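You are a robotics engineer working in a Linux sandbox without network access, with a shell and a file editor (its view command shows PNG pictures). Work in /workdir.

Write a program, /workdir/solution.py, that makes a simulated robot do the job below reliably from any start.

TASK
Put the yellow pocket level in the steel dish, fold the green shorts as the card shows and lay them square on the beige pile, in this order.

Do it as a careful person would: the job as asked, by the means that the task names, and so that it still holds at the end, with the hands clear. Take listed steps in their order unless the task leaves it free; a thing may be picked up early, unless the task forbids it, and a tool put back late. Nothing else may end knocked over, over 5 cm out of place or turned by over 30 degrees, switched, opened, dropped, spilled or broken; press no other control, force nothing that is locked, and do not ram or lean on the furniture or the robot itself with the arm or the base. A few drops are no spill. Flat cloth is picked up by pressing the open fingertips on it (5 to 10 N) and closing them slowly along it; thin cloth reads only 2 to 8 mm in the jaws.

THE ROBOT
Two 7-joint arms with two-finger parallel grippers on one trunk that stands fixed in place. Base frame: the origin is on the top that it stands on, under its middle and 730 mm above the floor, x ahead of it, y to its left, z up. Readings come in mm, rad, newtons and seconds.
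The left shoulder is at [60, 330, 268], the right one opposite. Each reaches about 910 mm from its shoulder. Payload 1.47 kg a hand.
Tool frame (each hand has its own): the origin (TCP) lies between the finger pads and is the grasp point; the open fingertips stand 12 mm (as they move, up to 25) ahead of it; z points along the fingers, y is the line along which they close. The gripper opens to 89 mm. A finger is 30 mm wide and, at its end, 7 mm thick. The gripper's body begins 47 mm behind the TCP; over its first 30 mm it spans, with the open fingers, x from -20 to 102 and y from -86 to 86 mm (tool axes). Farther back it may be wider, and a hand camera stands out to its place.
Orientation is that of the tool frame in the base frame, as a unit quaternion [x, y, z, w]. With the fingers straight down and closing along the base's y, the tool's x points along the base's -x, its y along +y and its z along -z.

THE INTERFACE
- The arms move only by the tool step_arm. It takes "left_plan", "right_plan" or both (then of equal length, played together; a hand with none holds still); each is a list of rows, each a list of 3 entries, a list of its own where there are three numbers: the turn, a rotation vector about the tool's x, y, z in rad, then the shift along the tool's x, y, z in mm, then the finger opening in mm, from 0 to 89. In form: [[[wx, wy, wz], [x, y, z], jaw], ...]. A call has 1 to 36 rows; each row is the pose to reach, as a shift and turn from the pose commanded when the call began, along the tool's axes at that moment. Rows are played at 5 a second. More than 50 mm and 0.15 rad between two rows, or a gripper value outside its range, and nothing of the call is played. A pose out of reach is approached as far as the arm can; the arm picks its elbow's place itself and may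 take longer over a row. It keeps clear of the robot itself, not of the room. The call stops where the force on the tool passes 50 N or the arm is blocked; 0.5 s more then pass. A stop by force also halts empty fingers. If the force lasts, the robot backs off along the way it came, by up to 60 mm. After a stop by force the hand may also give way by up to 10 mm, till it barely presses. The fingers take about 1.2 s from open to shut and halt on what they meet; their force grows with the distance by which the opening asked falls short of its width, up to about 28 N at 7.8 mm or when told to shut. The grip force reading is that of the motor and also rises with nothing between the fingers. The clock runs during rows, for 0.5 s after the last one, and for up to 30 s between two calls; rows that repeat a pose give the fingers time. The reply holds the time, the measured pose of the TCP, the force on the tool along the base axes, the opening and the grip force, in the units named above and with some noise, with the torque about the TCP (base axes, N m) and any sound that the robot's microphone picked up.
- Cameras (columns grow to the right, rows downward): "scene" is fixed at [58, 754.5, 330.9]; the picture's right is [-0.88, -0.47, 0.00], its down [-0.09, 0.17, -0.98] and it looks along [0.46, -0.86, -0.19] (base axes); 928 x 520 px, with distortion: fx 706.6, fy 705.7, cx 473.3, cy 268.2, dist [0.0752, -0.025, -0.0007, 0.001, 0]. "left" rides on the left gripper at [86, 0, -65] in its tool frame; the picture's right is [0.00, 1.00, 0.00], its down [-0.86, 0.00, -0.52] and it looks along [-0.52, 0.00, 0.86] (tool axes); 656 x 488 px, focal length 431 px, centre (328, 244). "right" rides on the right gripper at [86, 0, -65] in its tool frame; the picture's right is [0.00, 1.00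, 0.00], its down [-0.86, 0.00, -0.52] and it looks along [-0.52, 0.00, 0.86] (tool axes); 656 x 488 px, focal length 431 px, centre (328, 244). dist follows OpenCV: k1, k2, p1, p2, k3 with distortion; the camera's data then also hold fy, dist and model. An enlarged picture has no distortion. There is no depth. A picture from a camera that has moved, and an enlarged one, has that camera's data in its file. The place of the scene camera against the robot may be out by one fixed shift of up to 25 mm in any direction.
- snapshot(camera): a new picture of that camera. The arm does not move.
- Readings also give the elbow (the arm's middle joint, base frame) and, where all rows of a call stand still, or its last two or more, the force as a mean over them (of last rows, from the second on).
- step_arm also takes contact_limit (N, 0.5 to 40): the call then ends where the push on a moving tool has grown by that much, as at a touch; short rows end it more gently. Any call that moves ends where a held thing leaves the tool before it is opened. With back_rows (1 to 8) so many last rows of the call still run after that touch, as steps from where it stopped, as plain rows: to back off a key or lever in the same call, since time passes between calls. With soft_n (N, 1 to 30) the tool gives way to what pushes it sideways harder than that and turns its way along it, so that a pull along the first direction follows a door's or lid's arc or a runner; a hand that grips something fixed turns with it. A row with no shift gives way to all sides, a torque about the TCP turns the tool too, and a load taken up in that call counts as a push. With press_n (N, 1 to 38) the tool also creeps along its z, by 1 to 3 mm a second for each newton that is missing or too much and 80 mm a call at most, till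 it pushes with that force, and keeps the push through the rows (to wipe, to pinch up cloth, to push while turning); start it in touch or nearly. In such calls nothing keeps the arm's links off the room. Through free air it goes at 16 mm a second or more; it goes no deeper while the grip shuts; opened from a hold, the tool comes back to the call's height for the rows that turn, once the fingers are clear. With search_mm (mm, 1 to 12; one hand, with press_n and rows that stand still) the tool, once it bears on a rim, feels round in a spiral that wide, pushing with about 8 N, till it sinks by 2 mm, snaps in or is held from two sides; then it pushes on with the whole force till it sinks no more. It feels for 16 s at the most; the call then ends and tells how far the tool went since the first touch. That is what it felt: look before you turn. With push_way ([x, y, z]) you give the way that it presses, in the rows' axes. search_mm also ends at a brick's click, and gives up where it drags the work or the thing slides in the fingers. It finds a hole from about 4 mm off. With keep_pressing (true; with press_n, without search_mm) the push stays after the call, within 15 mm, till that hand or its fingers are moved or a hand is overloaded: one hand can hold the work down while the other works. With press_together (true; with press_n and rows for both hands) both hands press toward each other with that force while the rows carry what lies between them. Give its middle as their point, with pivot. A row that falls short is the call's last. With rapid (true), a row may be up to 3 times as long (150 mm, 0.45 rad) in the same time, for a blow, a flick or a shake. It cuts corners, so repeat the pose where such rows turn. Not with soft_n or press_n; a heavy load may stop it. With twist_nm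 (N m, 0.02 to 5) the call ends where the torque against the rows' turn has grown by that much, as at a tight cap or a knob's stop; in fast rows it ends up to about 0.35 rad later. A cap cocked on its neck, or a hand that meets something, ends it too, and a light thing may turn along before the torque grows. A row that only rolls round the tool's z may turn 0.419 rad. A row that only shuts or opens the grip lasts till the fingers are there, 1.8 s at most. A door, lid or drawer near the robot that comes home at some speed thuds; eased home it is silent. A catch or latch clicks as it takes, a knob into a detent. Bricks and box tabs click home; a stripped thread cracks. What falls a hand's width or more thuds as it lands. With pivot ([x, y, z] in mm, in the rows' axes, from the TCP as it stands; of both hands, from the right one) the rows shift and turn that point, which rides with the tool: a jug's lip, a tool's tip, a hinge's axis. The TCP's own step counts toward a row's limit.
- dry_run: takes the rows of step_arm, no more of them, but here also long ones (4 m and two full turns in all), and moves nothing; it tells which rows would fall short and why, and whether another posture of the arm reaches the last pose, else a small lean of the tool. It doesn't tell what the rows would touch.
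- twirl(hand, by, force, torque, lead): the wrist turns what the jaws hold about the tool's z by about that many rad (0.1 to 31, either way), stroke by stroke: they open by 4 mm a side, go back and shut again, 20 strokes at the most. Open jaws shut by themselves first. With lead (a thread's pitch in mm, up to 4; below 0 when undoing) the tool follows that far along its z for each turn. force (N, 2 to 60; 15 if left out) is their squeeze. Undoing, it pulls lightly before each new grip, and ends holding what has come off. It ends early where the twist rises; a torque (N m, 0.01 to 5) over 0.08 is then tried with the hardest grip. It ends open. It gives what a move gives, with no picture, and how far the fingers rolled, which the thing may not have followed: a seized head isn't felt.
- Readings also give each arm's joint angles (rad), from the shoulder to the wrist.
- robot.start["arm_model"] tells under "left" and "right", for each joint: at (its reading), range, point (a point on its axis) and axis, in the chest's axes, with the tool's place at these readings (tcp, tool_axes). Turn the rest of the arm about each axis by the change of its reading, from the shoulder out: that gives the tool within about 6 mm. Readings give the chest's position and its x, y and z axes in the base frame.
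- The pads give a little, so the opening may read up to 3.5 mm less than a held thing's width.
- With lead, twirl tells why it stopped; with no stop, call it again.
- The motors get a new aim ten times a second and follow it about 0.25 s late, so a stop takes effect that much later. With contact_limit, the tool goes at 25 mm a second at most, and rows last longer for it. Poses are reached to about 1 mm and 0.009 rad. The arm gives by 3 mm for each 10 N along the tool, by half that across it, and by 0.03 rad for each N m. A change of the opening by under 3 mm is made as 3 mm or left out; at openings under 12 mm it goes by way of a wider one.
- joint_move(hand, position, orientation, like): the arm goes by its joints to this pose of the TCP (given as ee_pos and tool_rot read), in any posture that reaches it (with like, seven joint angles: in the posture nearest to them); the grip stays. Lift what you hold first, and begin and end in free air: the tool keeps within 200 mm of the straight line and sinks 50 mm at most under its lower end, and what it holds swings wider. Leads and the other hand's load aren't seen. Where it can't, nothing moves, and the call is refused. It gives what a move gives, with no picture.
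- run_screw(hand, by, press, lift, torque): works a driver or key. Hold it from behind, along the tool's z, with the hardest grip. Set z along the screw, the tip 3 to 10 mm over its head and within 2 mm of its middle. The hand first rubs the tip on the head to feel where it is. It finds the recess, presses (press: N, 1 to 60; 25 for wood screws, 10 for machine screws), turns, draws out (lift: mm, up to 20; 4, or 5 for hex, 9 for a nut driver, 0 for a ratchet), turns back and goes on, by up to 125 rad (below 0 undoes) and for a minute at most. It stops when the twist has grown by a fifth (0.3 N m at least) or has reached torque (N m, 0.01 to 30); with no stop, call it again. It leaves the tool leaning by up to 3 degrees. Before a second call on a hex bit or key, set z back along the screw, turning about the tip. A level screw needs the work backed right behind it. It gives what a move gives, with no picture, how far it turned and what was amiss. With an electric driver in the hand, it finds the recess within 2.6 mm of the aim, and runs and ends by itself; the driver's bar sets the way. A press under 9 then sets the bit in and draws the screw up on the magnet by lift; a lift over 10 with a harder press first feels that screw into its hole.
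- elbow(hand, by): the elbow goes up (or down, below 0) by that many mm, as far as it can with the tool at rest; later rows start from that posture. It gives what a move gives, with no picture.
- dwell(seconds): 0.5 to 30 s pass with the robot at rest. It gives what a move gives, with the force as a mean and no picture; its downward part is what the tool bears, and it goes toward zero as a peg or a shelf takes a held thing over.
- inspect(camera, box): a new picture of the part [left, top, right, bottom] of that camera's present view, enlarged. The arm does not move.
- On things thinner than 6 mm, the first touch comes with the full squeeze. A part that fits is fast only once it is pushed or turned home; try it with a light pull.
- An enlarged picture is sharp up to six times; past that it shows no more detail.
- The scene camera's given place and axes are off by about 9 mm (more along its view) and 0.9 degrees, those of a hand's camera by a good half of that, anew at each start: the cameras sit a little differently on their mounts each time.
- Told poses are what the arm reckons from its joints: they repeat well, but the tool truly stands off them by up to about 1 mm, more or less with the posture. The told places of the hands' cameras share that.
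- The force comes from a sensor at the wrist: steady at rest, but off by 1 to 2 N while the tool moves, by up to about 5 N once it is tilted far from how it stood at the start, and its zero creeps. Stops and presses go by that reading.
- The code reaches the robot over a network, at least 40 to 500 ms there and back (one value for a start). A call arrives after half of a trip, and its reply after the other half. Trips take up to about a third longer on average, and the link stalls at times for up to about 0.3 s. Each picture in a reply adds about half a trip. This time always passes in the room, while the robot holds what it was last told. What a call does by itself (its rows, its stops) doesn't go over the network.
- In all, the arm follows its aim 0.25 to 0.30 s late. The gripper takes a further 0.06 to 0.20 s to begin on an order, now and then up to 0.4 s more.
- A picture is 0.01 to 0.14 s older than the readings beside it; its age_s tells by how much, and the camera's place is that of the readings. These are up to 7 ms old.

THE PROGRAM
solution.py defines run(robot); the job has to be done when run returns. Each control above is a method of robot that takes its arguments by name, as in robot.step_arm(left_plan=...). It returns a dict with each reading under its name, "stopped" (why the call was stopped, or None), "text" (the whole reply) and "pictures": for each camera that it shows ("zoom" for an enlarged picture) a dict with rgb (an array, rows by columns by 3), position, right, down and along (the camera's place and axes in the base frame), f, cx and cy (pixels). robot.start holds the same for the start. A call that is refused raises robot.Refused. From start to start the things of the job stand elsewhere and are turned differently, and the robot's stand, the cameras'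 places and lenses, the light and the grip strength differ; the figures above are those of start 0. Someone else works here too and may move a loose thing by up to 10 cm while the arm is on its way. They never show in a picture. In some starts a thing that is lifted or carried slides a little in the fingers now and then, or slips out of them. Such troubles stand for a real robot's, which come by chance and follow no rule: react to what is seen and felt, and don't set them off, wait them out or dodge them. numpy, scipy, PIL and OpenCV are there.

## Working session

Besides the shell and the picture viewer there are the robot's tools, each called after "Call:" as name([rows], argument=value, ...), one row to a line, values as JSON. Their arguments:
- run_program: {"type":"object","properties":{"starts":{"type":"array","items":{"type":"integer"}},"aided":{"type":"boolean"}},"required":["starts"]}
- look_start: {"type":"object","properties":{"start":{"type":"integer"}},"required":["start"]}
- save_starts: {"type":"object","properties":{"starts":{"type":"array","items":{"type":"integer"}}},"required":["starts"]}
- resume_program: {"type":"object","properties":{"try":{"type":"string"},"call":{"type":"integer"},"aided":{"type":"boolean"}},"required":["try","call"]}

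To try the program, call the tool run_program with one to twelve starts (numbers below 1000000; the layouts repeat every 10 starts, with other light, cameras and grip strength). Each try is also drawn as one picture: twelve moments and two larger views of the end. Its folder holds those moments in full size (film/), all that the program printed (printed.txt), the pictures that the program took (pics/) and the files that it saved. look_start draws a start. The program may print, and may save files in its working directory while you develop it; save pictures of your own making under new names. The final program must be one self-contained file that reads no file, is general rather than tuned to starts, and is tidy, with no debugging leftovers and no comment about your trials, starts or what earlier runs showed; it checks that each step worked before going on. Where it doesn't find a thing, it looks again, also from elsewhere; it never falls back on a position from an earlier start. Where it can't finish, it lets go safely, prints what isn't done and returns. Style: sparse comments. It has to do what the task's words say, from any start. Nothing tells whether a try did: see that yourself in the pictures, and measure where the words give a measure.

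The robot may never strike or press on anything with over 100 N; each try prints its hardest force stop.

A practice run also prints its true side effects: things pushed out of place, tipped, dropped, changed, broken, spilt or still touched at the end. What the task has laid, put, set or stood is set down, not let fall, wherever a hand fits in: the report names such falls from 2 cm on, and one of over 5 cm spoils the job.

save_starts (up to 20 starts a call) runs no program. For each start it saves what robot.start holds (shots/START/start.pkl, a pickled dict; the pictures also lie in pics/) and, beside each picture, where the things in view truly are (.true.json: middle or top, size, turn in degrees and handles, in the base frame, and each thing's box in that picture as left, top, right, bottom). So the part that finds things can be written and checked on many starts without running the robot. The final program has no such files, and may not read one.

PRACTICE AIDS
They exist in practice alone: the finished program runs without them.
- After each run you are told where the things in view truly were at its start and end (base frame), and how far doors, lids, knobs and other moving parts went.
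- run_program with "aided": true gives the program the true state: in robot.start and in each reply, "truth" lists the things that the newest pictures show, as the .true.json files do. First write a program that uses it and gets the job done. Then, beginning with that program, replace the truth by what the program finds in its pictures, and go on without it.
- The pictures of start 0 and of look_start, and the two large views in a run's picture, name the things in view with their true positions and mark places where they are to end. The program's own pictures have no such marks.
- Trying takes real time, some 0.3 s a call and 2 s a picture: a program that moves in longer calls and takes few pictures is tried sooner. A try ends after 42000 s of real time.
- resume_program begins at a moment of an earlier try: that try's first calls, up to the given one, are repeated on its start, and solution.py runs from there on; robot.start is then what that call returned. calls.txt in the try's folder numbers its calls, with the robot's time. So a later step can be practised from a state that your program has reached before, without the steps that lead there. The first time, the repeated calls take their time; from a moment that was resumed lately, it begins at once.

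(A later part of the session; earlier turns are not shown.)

View /workdir/tmp/a.png

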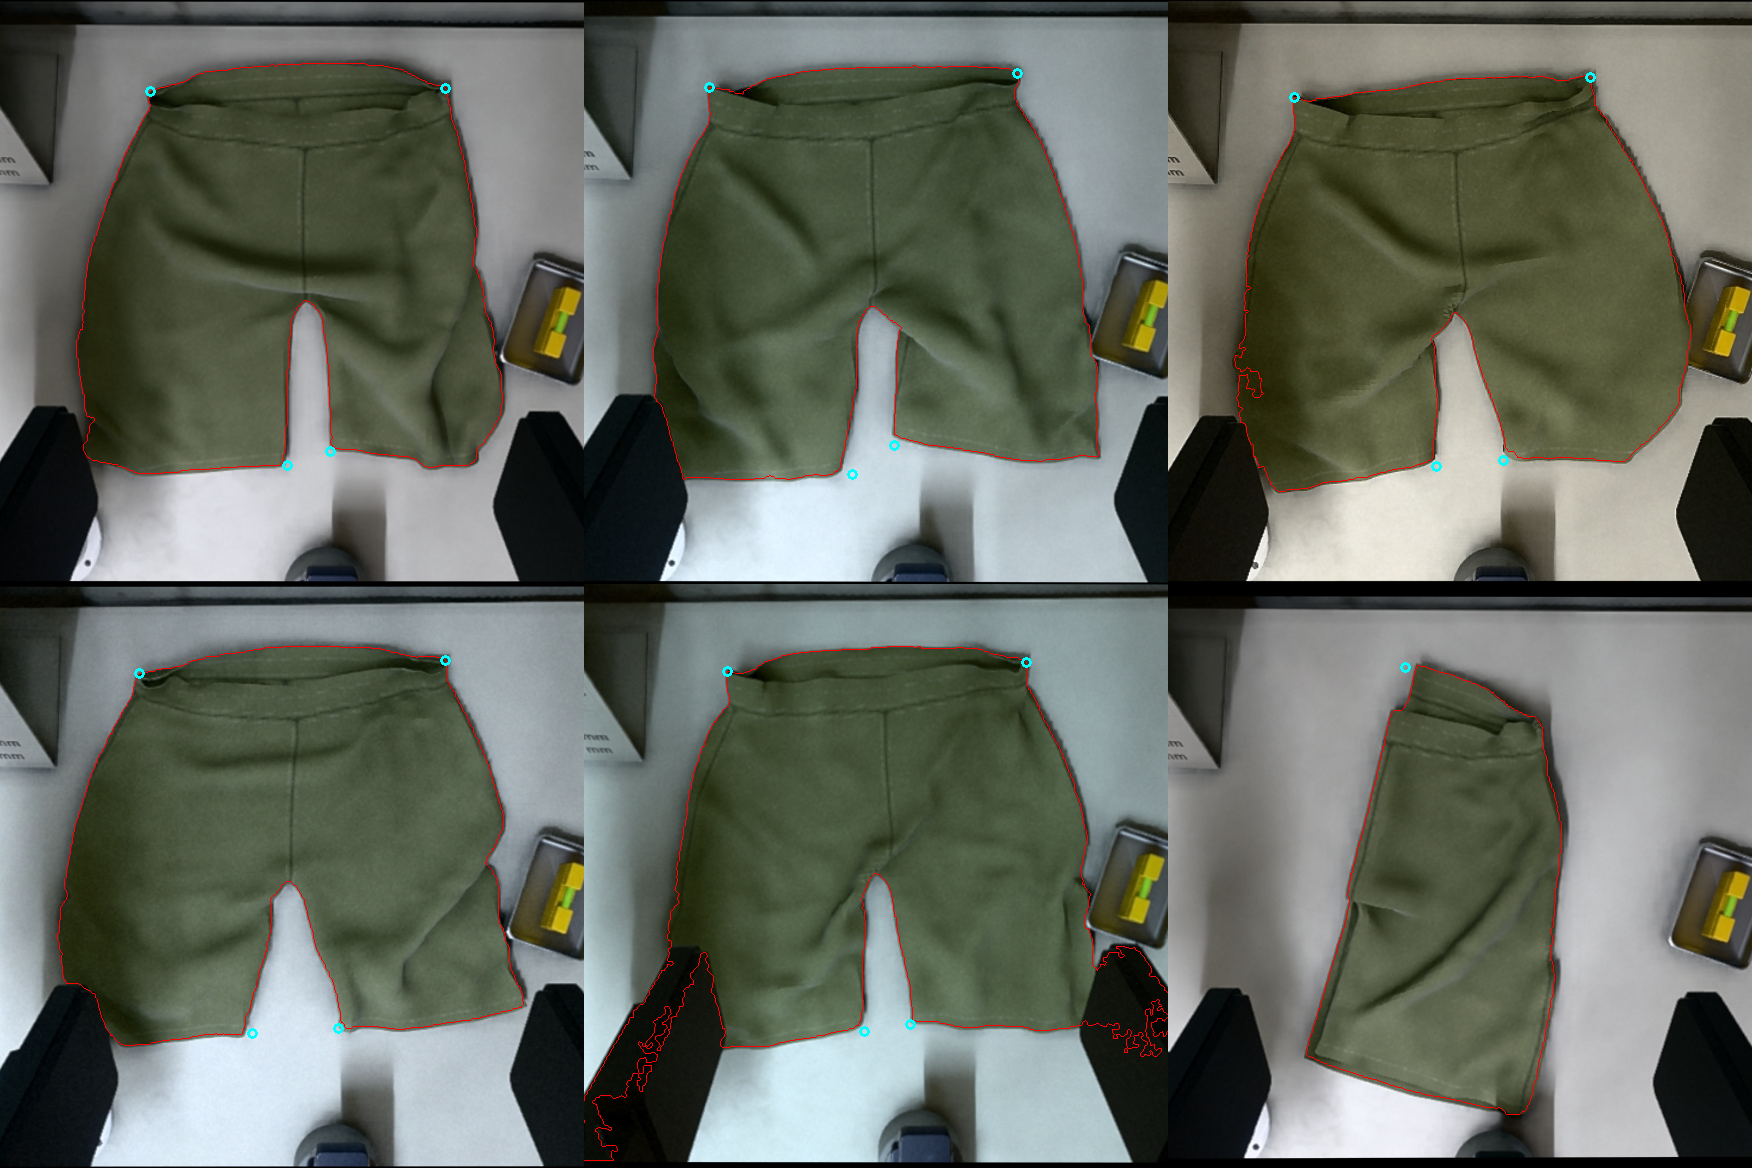

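```bash
cd /workdir; ls; ls src dev tmp runs; wc -l src/* dev/*.py; cat src/a_geo.py
```

```text
__pycache__
dev
pics
runs
shots
solution.py
src
start0
tmp
dev:
base0.py
base1.py
base2.py
calib.py
col.py
devlib.py
e1.py
e10.py
e2.py
e3.py
e4.py
e5.py
e6.py
e7.py
e8.py
e9.py
last_e5_solution.py
lay.py
lib9.py
mk.sh
model.py
mont.py
ortho.py
tcal.py
v1.py
variants.py
vis0.py

runs:
002_start9
003_start9
004_start2
004_start3
004_start6
004_start7
004_start9
005_start1
005_start2
005_start3
005_start4
005_start5
005_start6
005_start7
005_start9
007_start106
007_start116
007_start16
007_start26
007_start36
007_start46
007_start56
007_start6
007_start66
007_start76
007_start86
007_start96
008_start6
009_start16
010_start20
010_start21
010_start22
010_start23
010_start24
010_start25
010_start26
010_start27
010_start28
010_start29
011_start36
011_start46
011_start56
012_start36
012_start46
012_start56
013_start106
013_start116
013_start16
013_start26
013_start36
013_start46
013_start56
013_start6
013_start66
013_start76
013_start86
013_start96
014_start26
014_start6
015_start106
015_start116
015_start16
015_start26
015_start36
015_start46
015_start56
015_start6
015_start66
015_start76
015_start86
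015_start96
016_start16
016_start26
016_start6
017_start106
017_start116
017_start16
017_start26
017_start36
017_start46
017_start56
017_start6
017_start66
017_start76
017_start86
017_start96
018_start26
019_start106
019_start116
019_start16
019_start26
019_start36
019_start46
019_start56
019_start6
019_start66
019_start76
019_start86
019_start96

src:
a_geo.py
b_see.py
c_cloth.py

tmp:
B.png
C.png
a.png
b.png
b0.png
b1.png
b2.png
c.png
card.py
d.png
f.png
g.py
log.txt
m0.png
m1.png
o.py
p.py
q.py
r.py
t10.py
   128 src/a_geo.py
   151 src/b_see.py
    90 src/c_cloth.py
   208 dev/base0.py
   216 dev/base1.py
   255 dev/base2.py
    30 dev/calib.py
    20 dev/col.py
    55 dev/devlib.py
    18 dev/e1.py
   184 dev/e10.py
    25 dev/e2.py
    41 dev/e3.py
    58 dev/e4.py
   131 dev/e5.py
    15 dev/e6.py
   182 dev/e7.py
   200 dev/e8.py
   162 dev/e9.py
   443 dev/last_e5_solution.py
    43 dev/lay.py
   107 dev/lib9.py
     1 dev/model.py
    15 dev/mont.py
    23 dev/ortho.py
    25 dev/tcal.py
    15 dev/v1.py
     4 dev/variants.py
    36 dev/vis0.py
  2881 total
"""Puts the pocket level in the dish, then spreads and folds the shorts and lays them on the pile.

Lengths are in mm and angles in degrees, in the robot's base frame.
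"""
from collections import namedtuple

import cv2
import numpy as np
from scipy.optimize import least_squares
from scipy.spatial import cKDTree
from scipy.spatial.transform import Rotation as Rot

HANDS = ("left", "right")
OTHER = {"left": "right", "right": "left"}
SIDE = {"left": 1.0, "right": -1.0}
CAMERA_AT = np.array([86.0, 0.0, -65.0])
CAMERA_TILT = 31.15

LEVEL = np.array([80.0, 18.0, 31.0])
DISH = np.array([130.0, 100.0, 20.0])
CARD = np.array([160.0, 420.0])
CARD_LEAN = 0.62
PILE_TOP = 32.0
# Outline of a folded pair from the corner where its two folds meet: x toward the waistband, y to the left.
FOLDED = np.array([[0, 0], [-12, -265], [15, -281], [45, -290], [160, -306], [180, -300], [193, -286], [193, -210],
                   [212, -201], [248, -200], [264, -188], [266, 0]], float)


class Trouble(Exception):
    """A step did not come out as it should; the job can be taken up again."""


# Geometry

def wrap(deg):
    return (deg + 180.0) % 360.0 - 180.0


def norm(v):
    return np.linalg.norm(v, axis=-1)


def unit(v):
    v = np.asarray(v, float)
    return v / (norm(v) + 1e-12)


def perp(v):
    return np.array([-v[1], v[0]])


def angle(v):
    return float(np.degrees(np.arctan2(v[1], v[0])))


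def way(deg):
    return np.array([np.cos(np.radians(deg)), np.sin(np.radians(deg))])


def at(xy, z):
    return np.array([xy[0], xy[1], z], float)


def turn(axis, deg):
    return Rot.from_euler(axis, deg, degrees=True).as_matrix()


def tool(heading):
    """Fingers straight down, with the camera on the `heading` side."""
    return turn("z", heading) @ np.diag([1.0, -1.0, -1.0])


def swung(R, toward, deg):
    """R with the fingertips swung toward a level direction."""
    return Rot.from_rotvec(np.radians(deg) * at(-perp(unit(toward)), 0)).as_matrix() @ R


def split(R):
    """The heading of a tool orientation and the rotation vector that swings it from straight down."""
    swing = Rot.align_vectors([R[:, 2]], [[0, 0, -1.0]])[0]
    return angle(swing.inv().apply(R[:, 0])), swing.as_rotvec()


class Frame:
    """A place and a direction on the table."""

    def __init__(self, origin, yaw):
        self.origin, self.yaw = np.array(origin[:2], float), float(yaw)
        self.axes = np.array([way(yaw), way(yaw + 90)])

    def out(self, local):
        return self.origin + np.asarray(local, float) @ self.axes

    def into(self, points):
        return (np.asarray(points, float) - self.origin) @ self.axes.T

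    def beyond(self, points, size):
        """Signed distance of points from a box of that size centred here."""
        q = np.abs(self.into(points)) - np.asarray(size)[:2] / 2
        return norm(np.maximum(q, 0)) + np.minimum(q.max(-1), 0)


def resampled(polygon, step=2.0):
    ring = np.vstack([polygon, polygon[:1]])
    s = np.r_[0, np.cumsum(norm(np.diff(ring, axis=0)))]
    t = np.arange(0, s[-1], step)
    return np.stack([np.interp(t, s, ring[:, k]) for k in (0, 1)], 1)


def area(polygon):
    return cv2.contourArea(np.float32(polygon), True)


def middle(polygon):
    m = cv2.moments(np.float32(polygon))
    return np.array([m["m10"], m["m01"]]) / m["m00"]


def fitted(shape, outline, guess):
    """The frame near `guess` in which a shape lies best on an outline, and the typical distance left."""
    tree, points = cKDTree(outline), resampled(shape, 6.0)

    def miss(p):
        return tree.query(Frame(p[:2], p[2]).out(points))[0]

    fit = least_squares(miss, [*guess.origin, guess.yaw], loss="soft_l1", f_scale=3.0, x_scale=[1, 1, 0.3], max_nfev=60)
    return Frame(fit.x[:2], fit.x[2]), float(np.mean(fit.fun))
```

```bash
cd /workdir; cat src/b_see.py src/c_cloth.py
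```

```text
# Pictures

class View:
    """A hand camera's picture, with its colours taken relative to the bare table."""

    def __init__(self, picture):
        self.rgb = np.asarray(picture["rgb"])
        self.pos = np.array(picture["position"], float)
        self.R = np.array([picture["right"], picture["down"], picture["along"]], float)
        self.f = float(picture["f"])
        self.c = np.array([picture["cx"], picture["cy"]], float) - 0.5
        im = cv2.GaussianBlur(self.rgb.astype(np.float32), (0, 0), 1.0) + 6
        red, blue, light = np.log(im[..., 0] / im[..., 1]), np.log(im[..., 2] / im[..., 1]), im.mean(-1)
        plain = (np.abs(red) < 0.25) & (np.abs(blue) < 0.25) & (light < 250)
        if plain.sum() < 500:
            plain[:] = True
        plain &= light >= np.percentile(light[plain], 60)
        self.red, self.blue = red - np.median(red[plain]), blue - np.median(blue[plain])
        self.light = light / np.median(light[plain])

    def green(self):
        return ((-self.red - 0.4 * self.blue > 0.1) & (self.red < -0.005) & (self.blue < -0.09)
                & ((self.light > 0.2) | (self.blue < -0.3)))

    def beige(self):
        return (self.red > 0.03) & (self.blue < -0.1) & (self.blue > -0.75) & (self.light > 0.25)

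    def yellow(self):
        return (self.blue < -0.75) & (self.light > 0.3) & ((self.red > 0.03) | (self.light > 0.45))

    def pixel(self, points):
        q = (np.asarray(points, float) - self.pos) @ self.R.T
        return q[..., :2] / np.maximum(q[..., 2:], 1e-3) * self.f + self.c

    def shows(self, points, z, margin=4):
        px = self.pixel(np.c_[points, np.full(len(points), z)])
        return (px > margin).all(1) & (px < np.array(self.rgb.shape[1::-1]) - 1 - margin).all(1)

    def ray(self, px):
        d = (np.asarray(px, float) - self.c) / self.f
        return np.concatenate([d, np.ones_like(d[..., :1])], -1) @ self.R

    def on_level(self, px, z):
        d = self.ray(px)
        return (self.pos + d * (z - self.pos[2]) / np.minimum(d[..., 2:], -0.1))[..., :2]

    def from_above(self, image, grid, z):
        px = self.pixel(np.dstack([grid, np.full(grid.shape[:2], z)])).astype(np.float32)
        return cv2.remap(image.astype(np.float32), px[..., 0], px[..., 1], cv2.INTER_LINEAR, borderMode=cv2.BORDER_REPLICATE)

    def outlines(self, mask, z):
        """Counter-clockwise outlines of a mask's patches as they lie at height z, the largest first."""
        mask = cv2.morphologyEx(mask.astype(np.uint8), cv2.MORPH_OPEN, np.ones((3, 3)))
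        found = []
        for contour in cv2.findContours(mask, cv2.RETR_EXTERNAL, cv2.CHAIN_APPROX_NONE)[0]:
            if cv2.contourArea(contour) > 60:
                outline = resampled(self.on_level(contour[:, 0], z))
                found.append(outline if area(outline) > 0 else outline[::-1])
        return sorted(found, key=area, reverse=True)


def grid_about(centre, half, step):
    s = np.arange(-half, half + step / 2, step)
    return np.asarray(centre[:2]) + np.dstack(np.meshgrid(s, s))


def find_level(view):
    mask = view.yellow()
    if mask.sum() < 60:
        return None
    mask &= view.light > 0.55 * np.percentile(view.light[mask], 90)
    mask = cv2.morphologyEx(mask.astype(np.uint8), cv2.MORPH_CLOSE, np.ones((7, 7)))
    for outline in view.outlines(mask, LEVEL[2] * 0.6):
        centre, size, yaw = cv2.minAreaRect(np.float32(outline))
        if 62 < max(size) < 118 and 11 < min(size) < 52 and centre[0] > -50 and view.shows(outline, LEVEL[2] * 0.6).all():
            return Frame(centre, yaw if size[0] > size[1] else yaw + 90)
    return None


def find_dish(view, centre, half):
    """The rectangle of the dish's size whose four sides stand out most from a plain surround."""
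    step = 2.0
    grid = grid_about(centre, half + 100, step)
    grey = cv2.GaussianBlur(view.from_above(np.log(view.light), grid, DISH[2]), (0, 0), 0.8)
    slope = np.dstack([cv2.Sobel(grey, cv2.CV_32F, 1, 0), cv2.Sobel(grey, cv2.CV_32F, 0, 1)]) / 8
    slope *= view.shows(grid.reshape(-1, 2), DISH[2]).reshape(grey.shape + (1,))
    tinted = view.from_above(view.green() | view.beige(), grid, DISH[2])
    around = grid_about((0, 0), 100, step)

    def mean_over(image, where):
        return cv2.matchTemplate(np.float32(image), np.float32(where / where.sum()), cv2.TM_CCORR)

    best = 0.0, None
    for yaw in range(0, 180, 5):
        frame = Frame((0, 0), yaw)
        local, off = frame.into(around), frame.beyond(around, DISH)
        sides = []
        for k in (0, 1):
            across = np.minimum(np.abs(slope @ frame.axes[k]), 0.2)
            for sign in (1, -1):
                side = (np.abs(sign * local[..., k] - DISH[k] / 2 + 1) < 4) & (np.abs(local[..., 1 - k]) < DISH[1 - k] / 2 - 12)
                sides.append(mean_over(across, side))
        score = np.prod(np.maximum(sides, 1e-4), axis=0) ** 0.25
        score -= mean_over(np.minimum(norm(slope), 0.2), (off > 14) & (off < 26)) + 0.1 * mean_over(tinted, off < 0)
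        r, c = np.unravel_index(np.argmax(score), score.shape)
        if score[r, c] > best[0]:
            best = score[r, c], Frame(grid[r + len(around) // 2, c + len(around) // 2], yaw)
    print("dish score %.3f" % best[0])  #dev
    return best[1] if best[0] > 0.06 else None


def find_pile(view):
    for outline in view.outlines(view.beige(), PILE_TOP)[:3]:
        if not 45000 < area(outline) < 90000:
            continue
        guesses = [Frame(middle(outline) - Frame((0, 0), yaw).out(middle(FOLDED)), yaw) for yaw in range(0, 360, 45)]
        frame, miss = min((fitted(FOLDED, outline, guess) for guess in guesses), key=lambda fit: fit[1])
        print("pile miss %.1f" % miss)  #dev
        if miss < 9:
            return Frame(frame.origin, wrap(frame.yaw))
    return None


def find_card(views):
    """The footprint of the leaning card, from its lines of print."""
    rays = []
    for view in views:
        light = view.rgb.astype(np.float32).mean(-1) + 6
        paper = cv2.morphologyEx(light, cv2.MORPH_CLOSE, np.ones((1, 9)))
        tinted = cv2.dilate((view.blue < -0.2).astype(np.uint8), np.ones((9, 9))) > 0
        ink = (light < 0.72 * paper) & (paper * view.light > 0.4 * light) & ~tinted
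        dense = cv2.blur(ink.astype(np.float32), (31, 25)) > 0.08
        count, labels = cv2.connectedComponents(dense.astype(np.uint8))
        for label in range(1, count):
            px = np.argwhere(ink & (labels == label))[:, ::-1]
            if len(px) > 600 and np.ptp(view.on_level(px, 0), axis=0).max() > 210 and view.on_level(px, 0)[:, 0].min() > 300:
                rays.append((view, px))
    if not rays:
        return None
    view, px = max(rays, key=lambda found: len(found[1]))
    low = view.on_level(px, 15)
    yaw = max(np.arange(-30, 30, 0.5), key=lambda a: (np.histogram(low @ way(a), np.arange(0, 1200, 3))[0] ** 2).sum())
    front = np.percentile(low @ way(yaw), 1) - 15
    normal, along = at(way(yaw), -CARD_LEAN), []
    for view, px in rays:
        d = view.ray(px)
        along.append((view.pos + d * ((front - view.pos @ normal) / (d @ normal))[:, None])[:, :2] @ way(yaw + 90))
    right = min(np.percentile(a, 0.5) for a in along) - 25
    return Frame(Frame((0, 0), yaw).out(np.array([front, right]) + CARD / 2), yaw)


# The shorts' outline

Corner = namedtuple("Corner", "point ahead behind")  # with the ways of its two edges, counter-clockwise


def bends(outline, k=12):
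    a, b = outline - np.roll(outline, k, 0), np.roll(outline, -k, 0) - outline
    return np.degrees(np.arctan2(a[:, 0] * b[:, 1] - a[:, 1] * b[:, 0], (a * b).sum(1)))


def corner_at(outline, i):
    ahead, behind = (unit(np.diff(outline.take([i + 4 * s, i + 25 * s], 0, mode="wrap"), axis=0)[0]) for s in (1, -1))
    return Corner(outline[i], ahead, behind)


def corner_near(outline, point, reach=25):
    near = norm(outline - point) < reach
    return corner_at(outline, int(np.argmax(np.where(near, bends(outline), -999)))) if near.any() else None


def outermost(outline, direction):
    return corner_near(outline, outline[np.argmax(outline @ way(direction))])


def sharp_bends(outline, least=38):
    bend = bends(outline)
    return np.flatnonzero((bend > least) & (bend >= np.max([np.roll(bend, k) for k in range(-10, 11)], axis=0)))


def find_waist(outline, direction):
    """The corners, counter-clockwise, of a waistband that lies open on one side of the outline."""
    bend, n, best = bends(outline), len(outline), None
    for i in sharp_bends(outline, 30):
        for j in sharp_bends(outline, 30):
            chord = outline[j] - outline[i]
            inward = perp(unit(chord))
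            if not 295 < norm(chord) < 380 or inward @ way(direction) > -0.7:
                continue
            bow = np.abs((outline.take(np.arange(i, i + (j - i) % n), 0, mode="wrap") - outline[i]) @ inward).max()
            seams = min(unit(outline[(i - 55) % n] - outline[i]) @ inward, unit(outline[(j + 55) % n] - outline[j]) @ inward)
            score = bend[i] + bend[j] - bow
            print("   waist?", outline[i], outline[j], "bow %.0f seams %.2f bends %.0f %.0f" % (bow, seams, bend[i], bend[j]))  #dev
            if bow < 42 and seams > 0.7 and (best is None or score > best[0]):
                best = score, (corner_at(outline, i), corner_at(outline, j))


def inside(outline, points):
    contour = np.float32(outline)
    return np.array([cv2.pointPolygonTest(contour, (float(x), float(y)), False) > 0 for x, y in points])


def inner_hems(outline, body):
    """The legs' inner hem corners, left then right, in a frame that points up the centre seam from the waist."""
    local = body.into(outline)
    across = np.arange(-110.0, 111.0, 2.0)
    seam, hem = 0.0, -400.0
    for _ in range(3):
        bare = across[~inside(local, np.c_[np.full(len(across), hem + 30), across])]
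        runs = [run for run in np.split(bare, np.flatnonzero(np.diff(bare) > 3) + 1) if len(run)]
        gap = min(runs, key=lambda run: np.abs(run - seam).min()) if runs else [seam]
        corners = []
        for side, edge in ((1, gap[-1]), (-1, gap[0])):
            strip = local[(np.abs(local[:, 1] - edge - side * 28) < 12) & (np.abs(local[:, 0] + 420) < 110)]
            if not len(strip):
                return None
            corners.append([strip[:, 0].min(), edge])
        hem, seam = np.max(corners, axis=0)[0], np.mean(corners, axis=0)[1]
    return np.array(corners)


def folded_edge(outline, yaw):
    """A frame on the far end of the straight edge of shorts that lie leg on leg, pointing to the waist."""
    frame = Frame(middle(outline), yaw)
    for _ in range(4):
        local = frame.into(outline)
        top = np.percentile(local[:, 0], 94)
        stations = np.arange(top - 260, top - 40, 10)
        edge = [local[np.abs(local[:, 0] - s) < 5, 1].max(initial=-500) for s in stations]
        slope, offset = np.polyfit(stations, edge, 1)
        frame = Frame(frame.out([top, offset + slope * top]), frame.yaw + np.degrees(np.arctan(slope)))
    return frame


def span_at(local, x):
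    """The right and left ends of an outline's cross-section."""
    band = local[np.abs(local[:, 0] - x) < 8, 1]
    return (band.min(), band.max()) if len(band) else (0.0, 0.0)
```

```bash
cd /workdir; cat dev/base2.py
```

```text
import time, pickle
import cv2
import numpy as np
from scipy.optimize import least_squares
from scipy.spatial.transform import Rotation as Rot

np.set_printoptions(precision=1, suppress=True, linewidth=200)
HANDS = ("left", "right")
OTHER = {"left": "right", "right": "left"}
SIDE = {"left": 1.0, "right": -1.0}
CAMERA_AT = np.array([86.0, 0.0, -65.0])
CAMERA_TILT = 31.15


def turn(axis, deg):
    return Rot.from_euler(axis, deg, degrees=True).as_matrix()


def tool(heading, tilt=0.0, roll=0.0):
    """Fingers down with the camera on the `heading` side; `tilt` swings the fingertips toward that side."""
    return turn("z", heading) @ np.diag([1.0, -1.0, -1.0]) @ turn("y", tilt) @ turn("x", roll)


def swung(R, toward, deg):
    """R with the fingertips swung toward a level direction."""
    d = unit(toward)
    return Rot.from_rotvec(np.radians(deg) * np.array([d[1], -d[0], 0.0])).as_matrix() @ R


def wrap(deg):
    return (deg + 180.0) % 360.0 - 180.0


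def unit(v):
    v = np.asarray(v, float)
    return v / (np.linalg.norm(v) + 1e-12)


def angle(v):
    return float(np.degrees(np.arctan2(v[1], v[0])))


def way(deg):
    return np.array([np.cos(np.radians(deg)), np.sin(np.radians(deg))])


def at(xy, z):
    return np.array([xy[0], xy[1], z], float)


class Chain:
    def __init__(self, start, hand):
        m = start["arm_model"][hand]
        chest = np.array(start["chest position"], float)
        self.side = SIDE[hand]
        self.q0 = np.array(m["at"])
        self.range = np.array(m["range"])
        self.points = np.array(m["point"]) + chest
        self.axes = np.array([unit(a) for a in m["axis"]])
        self.tcp = np.array(m["tcp"]) + chest
        self.frame = Rot.from_matrix(np.array(m["tool_axes"]).T).as_matrix()
        self.shoulder = self.points[0]

    def forward(self, q):
        R, t = np.eye(3), np.zeros(3)
        turns = Rot.from_rotvec(self.axes * (q - self.q0)[:, None]).as_matrix()
        for Rj, p in zip(turns, self.points):
            t = t + R @ (p - Rj @ p)
            R = R @ Rj
        return R @ self.tcp + t, R @ self.frame

    def bearing(self, p):
        return angle(np.asarray(p)[:2] - self.shoulder[:2])

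    def posture(self, p, R):
        """An elbow-up posture for a pose, and by how many mm it misses."""
        bearing = self.bearing(p - 200 * R[:, 2])
        level = Rot.align_vectors([[0, 0, -1.0]], [R[:, 2]])[0].as_matrix() @ R
        spin = wrap(angle(level[:, 0]) - bearing)
        rest = np.array([-self.side * np.radians(bearing), 0.0, 0.0, 1.2, 0.0, 1.2, self.side * np.radians(spin)])
        lo, hi = self.range[:, 0] + 0.06, self.range[:, 1] - 0.06
        rest = np.clip(rest, lo + 0.01, hi - 0.01)
        pull = np.array([0.5, 0.02, 1.0, 0.02, 0.1, 0.02, 0.05])

        def miss(q):
            tp, tR = self.forward(q)
            return np.r_[tp - p, 300 * Rot.from_matrix(tR.T @ R).as_rotvec(), pull * (q - rest)]

        fit = least_squares(miss, rest, bounds=(lo, hi), max_nfev=60)
        return fit.x, float(np.linalg.norm(fit.fun[:6]))


class View:
    def __init__(self, pic):
        self.rgb = np.asarray(pic["rgb"])
        self.pos = np.array(pic["position"], float)
        self.R = np.array([pic["right"], pic["down"], pic["along"]], float)
        self.f, self.c = float(pic["f"]), np.array([pic["cx"], pic["cy"]], float) - 0.5

    def pixel(self, pts):
        q = (np.asarray(pts, float) - self.pos) @ self.R.T
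        return q[..., :2] / np.maximum(q[..., 2:], 1e-3) * self.f + self.c

    def ray(self, px):
        d = (np.asarray(px, float) - self.c) / self.f
        return np.concatenate([d, np.ones_like(d[..., :1])], -1) @ self.R

    def on_level(self, px, z=0.0):
        d = self.ray(px)
        return self.pos + d * (z - self.pos[2]) / d[..., 2:]


class Arms:
    FAR, NEAR = 632.0, 128.0

    def __init__(self, robot):
        self.robot = robot
        self.last = robot.start
        self.chain = {h: Chain(robot.start if "arm_model" in robot.start else MODEL, h) for h in HANDS}
        self.jaw = {h: float(np.clip(self.last[h + "_finger_gap"], 0, 89)) for h in HANDS}
        for h in HANDS:
            if self.jaw[h] < 17: self.jaw[h] = 0
            if self.jaw[h] > 87: self.jaw[h] = 89
        self.cmd = {h: self.measured(h) for h in HANDS}
        self.short = False

    def measured(self, h):
        return np.array(self.last[h + "_ee_pos"], float), Rot.from_quat(self.last[h + "_tool_rot"]).as_matrix()

    def pos(self, h):
        return self.cmd[h][0].copy()

    def rot(self, h):
        return self.cmd[h][1]

    def gap(self, h):
        return self.last[h + "_finger_gap"]

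    def force(self, h):
        return np.array(self.last[h + "_force"], float)

    def excess(self, h, p, R):
        """By how much the wrist would be too far from (above 0) or too near to (below 0) the shoulder."""
        z = R[:, 2]
        d = p - 247 * z - self.chain[h].shoulder
        along = d @ z
        far = np.hypot(along, np.linalg.norm(d - along * z) - 76) - self.FAR
        near = np.hypot(d[0], d[1]) - 76 * abs(z[2]) - self.NEAR + max(0.0, 0.15 * d[2])
        return far if far > 0 else min(near, 0.0)

    def lean(self, h, p, R):
        """The orientation nearest to R with which the arm reaches p."""
        sign = np.sign(self.excess(h, p, R))
        if sign == 0:
            return R
        out = p[:2] - self.chain[h].shoulder[:2]
        lo, hi = 0.0, 50.0
        for _ in range(8):
            mid = (lo + hi) / 2
            lo, hi = (mid, hi) if sign * self.excess(h, p, swung(R, out, sign * mid)) > 0 else (lo, mid)
        return swung(R, out, sign * hi)

    def rows(self, h, poses):
        p0, R0 = self.cmd[h]
        return [[Rot.from_matrix(R0.T @ R).as_rotvec().tolist(), (R0.T @ (p - p0)).tolist(), float(j)] for p, R, j in poses]

    def play(self, plans, **kw):
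        n = max(len(v) for v in plans.values())
        for i in range(0, n, 36):
            self.last = self.robot.step_arm(**{h + "_plan": self.rows(h, v[i:i + 36]) for h, v in plans.items()}, **kw)
            self.short = "out of reach" in self.last["text"]
            for h, v in plans.items():
                p, R, self.jaw[h] = v[i:i + 36][-1]
                self.cmd[h] = self.measured(h) if self.short or self.last["stopped"] or "press_n" in kw else (np.array(p, float), R)
            for l in self.last["text"].split("\n"):
                if "reach" in l or "sound" in l: print("   !!", l.replace("out of reach, approached as far as the arm can", "").replace("(1 is at the shoulder)", ""))
            if self.last["stopped"]:
                print("   stopped:", self.last["stopped"])
            if self.last["stopped"] or self.short:
                return False
        return True

    def path(self, goals, step=48.0, swing=0.14, hold=0):
        """Rows through a list of goals, each hand -> (position, rotation, jaw), where None keeps what is."""
        hands = sorted({h for g in goals for h in g})
        cur = {h: (*self.cmd[h], self.jaw[h]) for h in hands}
        out = {h: [] for h in hands}
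        for goal in goals:
            nxt = {}
            for h in hands:
                g = (tuple(goal.get(h, ())) + (None,) * 3)[:3]
                p, R, j = (c if v is None else np.array(v, float) for c, v in zip(cur[h], g))
                nxt[h] = p, self.lean(h, p, R), j
            rv = {h: Rot.from_matrix(cur[h][1].T @ nxt[h][1]).as_rotvec() for h in hands}
            n = max(1, *(int(np.ceil(max(np.linalg.norm(nxt[h][0] - cur[h][0]) / step, np.linalg.norm(rv[h]) / swing))) for h in hands))
            while True:
                leg = {h: [] for h in hands}
                for h in hands:
                    for t in np.arange(1, n + 1) / n:
                        p = cur[h][0] + t * (nxt[h][0] - cur[h][0])
                        R = self.lean(h, p, cur[h][1] @ Rot.from_rotvec(t * rv[h]).as_matrix())
                        leg[h].append((p, R, float(cur[h][2] + t * (nxt[h][2] - cur[h][2]))))
                worst = max(Rot.from_matrix(a[1].T @ b[1]).magnitude() for h in hands for a, b in zip([cur[h]] + leg[h], leg[h]))
                if worst <= swing * 1.04 or n > 80:
                    break
                n += 1 + n // 5
            for h in hands:
                out[h] += leg[h]
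                cur[h] = leg[h][-1]
        return {h: v + [v[-1]] * hold for h, v in out.items()}

    def go(self, *goals, step=48.0, swing=0.14, hold=0, **kw):
        return self.play(self.path(goals, step, swing, hold), **kw)

    def to(self, h, p=None, R=None, jaw=None, **kw):
        return self.go({h: (p, R, jaw)}, **kw)

    def jump(self, h, p, R):
        p = np.array(p, float)
        R = self.lean(h, p, R)
        q, miss = self.chain[h].posture(p, R)
        if miss > 3: print("   jump miss", miss)
        try:
            self.last = self.robot.joint_move(hand=h, position=p.tolist(), orientation=Rot.from_matrix(R).as_quat().tolist(), like=q.tolist())
        except self.robot.Refused as e:
            print("   refused", e)
            return False
        self.cmd[h] = self.measured(h)
        return True

    def look(self, cam):
        r = self.robot.snapshot(camera=cam)
        self.truth = r.get("truth")
        return View(r["pictures"][cam])

    def aim(self, eye, target, up=(0, 0, 1.0)):
        """Tool pose that puts the hand camera at eye, looking at target, on the `up` side of the hand."""
        along = unit(np.array(target, float) - eye)
        top = unit(np.array(up, float) - along * (along @ np.array(up, float)))
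        R = np.array([top, np.cross(along, top), along]).T @ turn("y", CAMERA_TILT)
        return np.array(eye, float) - R @ CAMERA_AT, R

    def show(self, tag=""):
        print(tag, "t=%.1f real=%.0f" % (self.last["time_s"], time.time() - T0), *["| %s %s gap %.1f F %s" % (h[0], self.measured(h)[0].round().astype(int).tolist(), self.gap(h), self.force(h).round(1).tolist()) for h in HANDS])

    def joints(self):
        print("   q", self.last["left_joint angles"], self.last["right_joint angles"])


def thing(truth, name):
    for t in truth or []:
        if name in t["name"]:
            return t

T0 = time.time()
```

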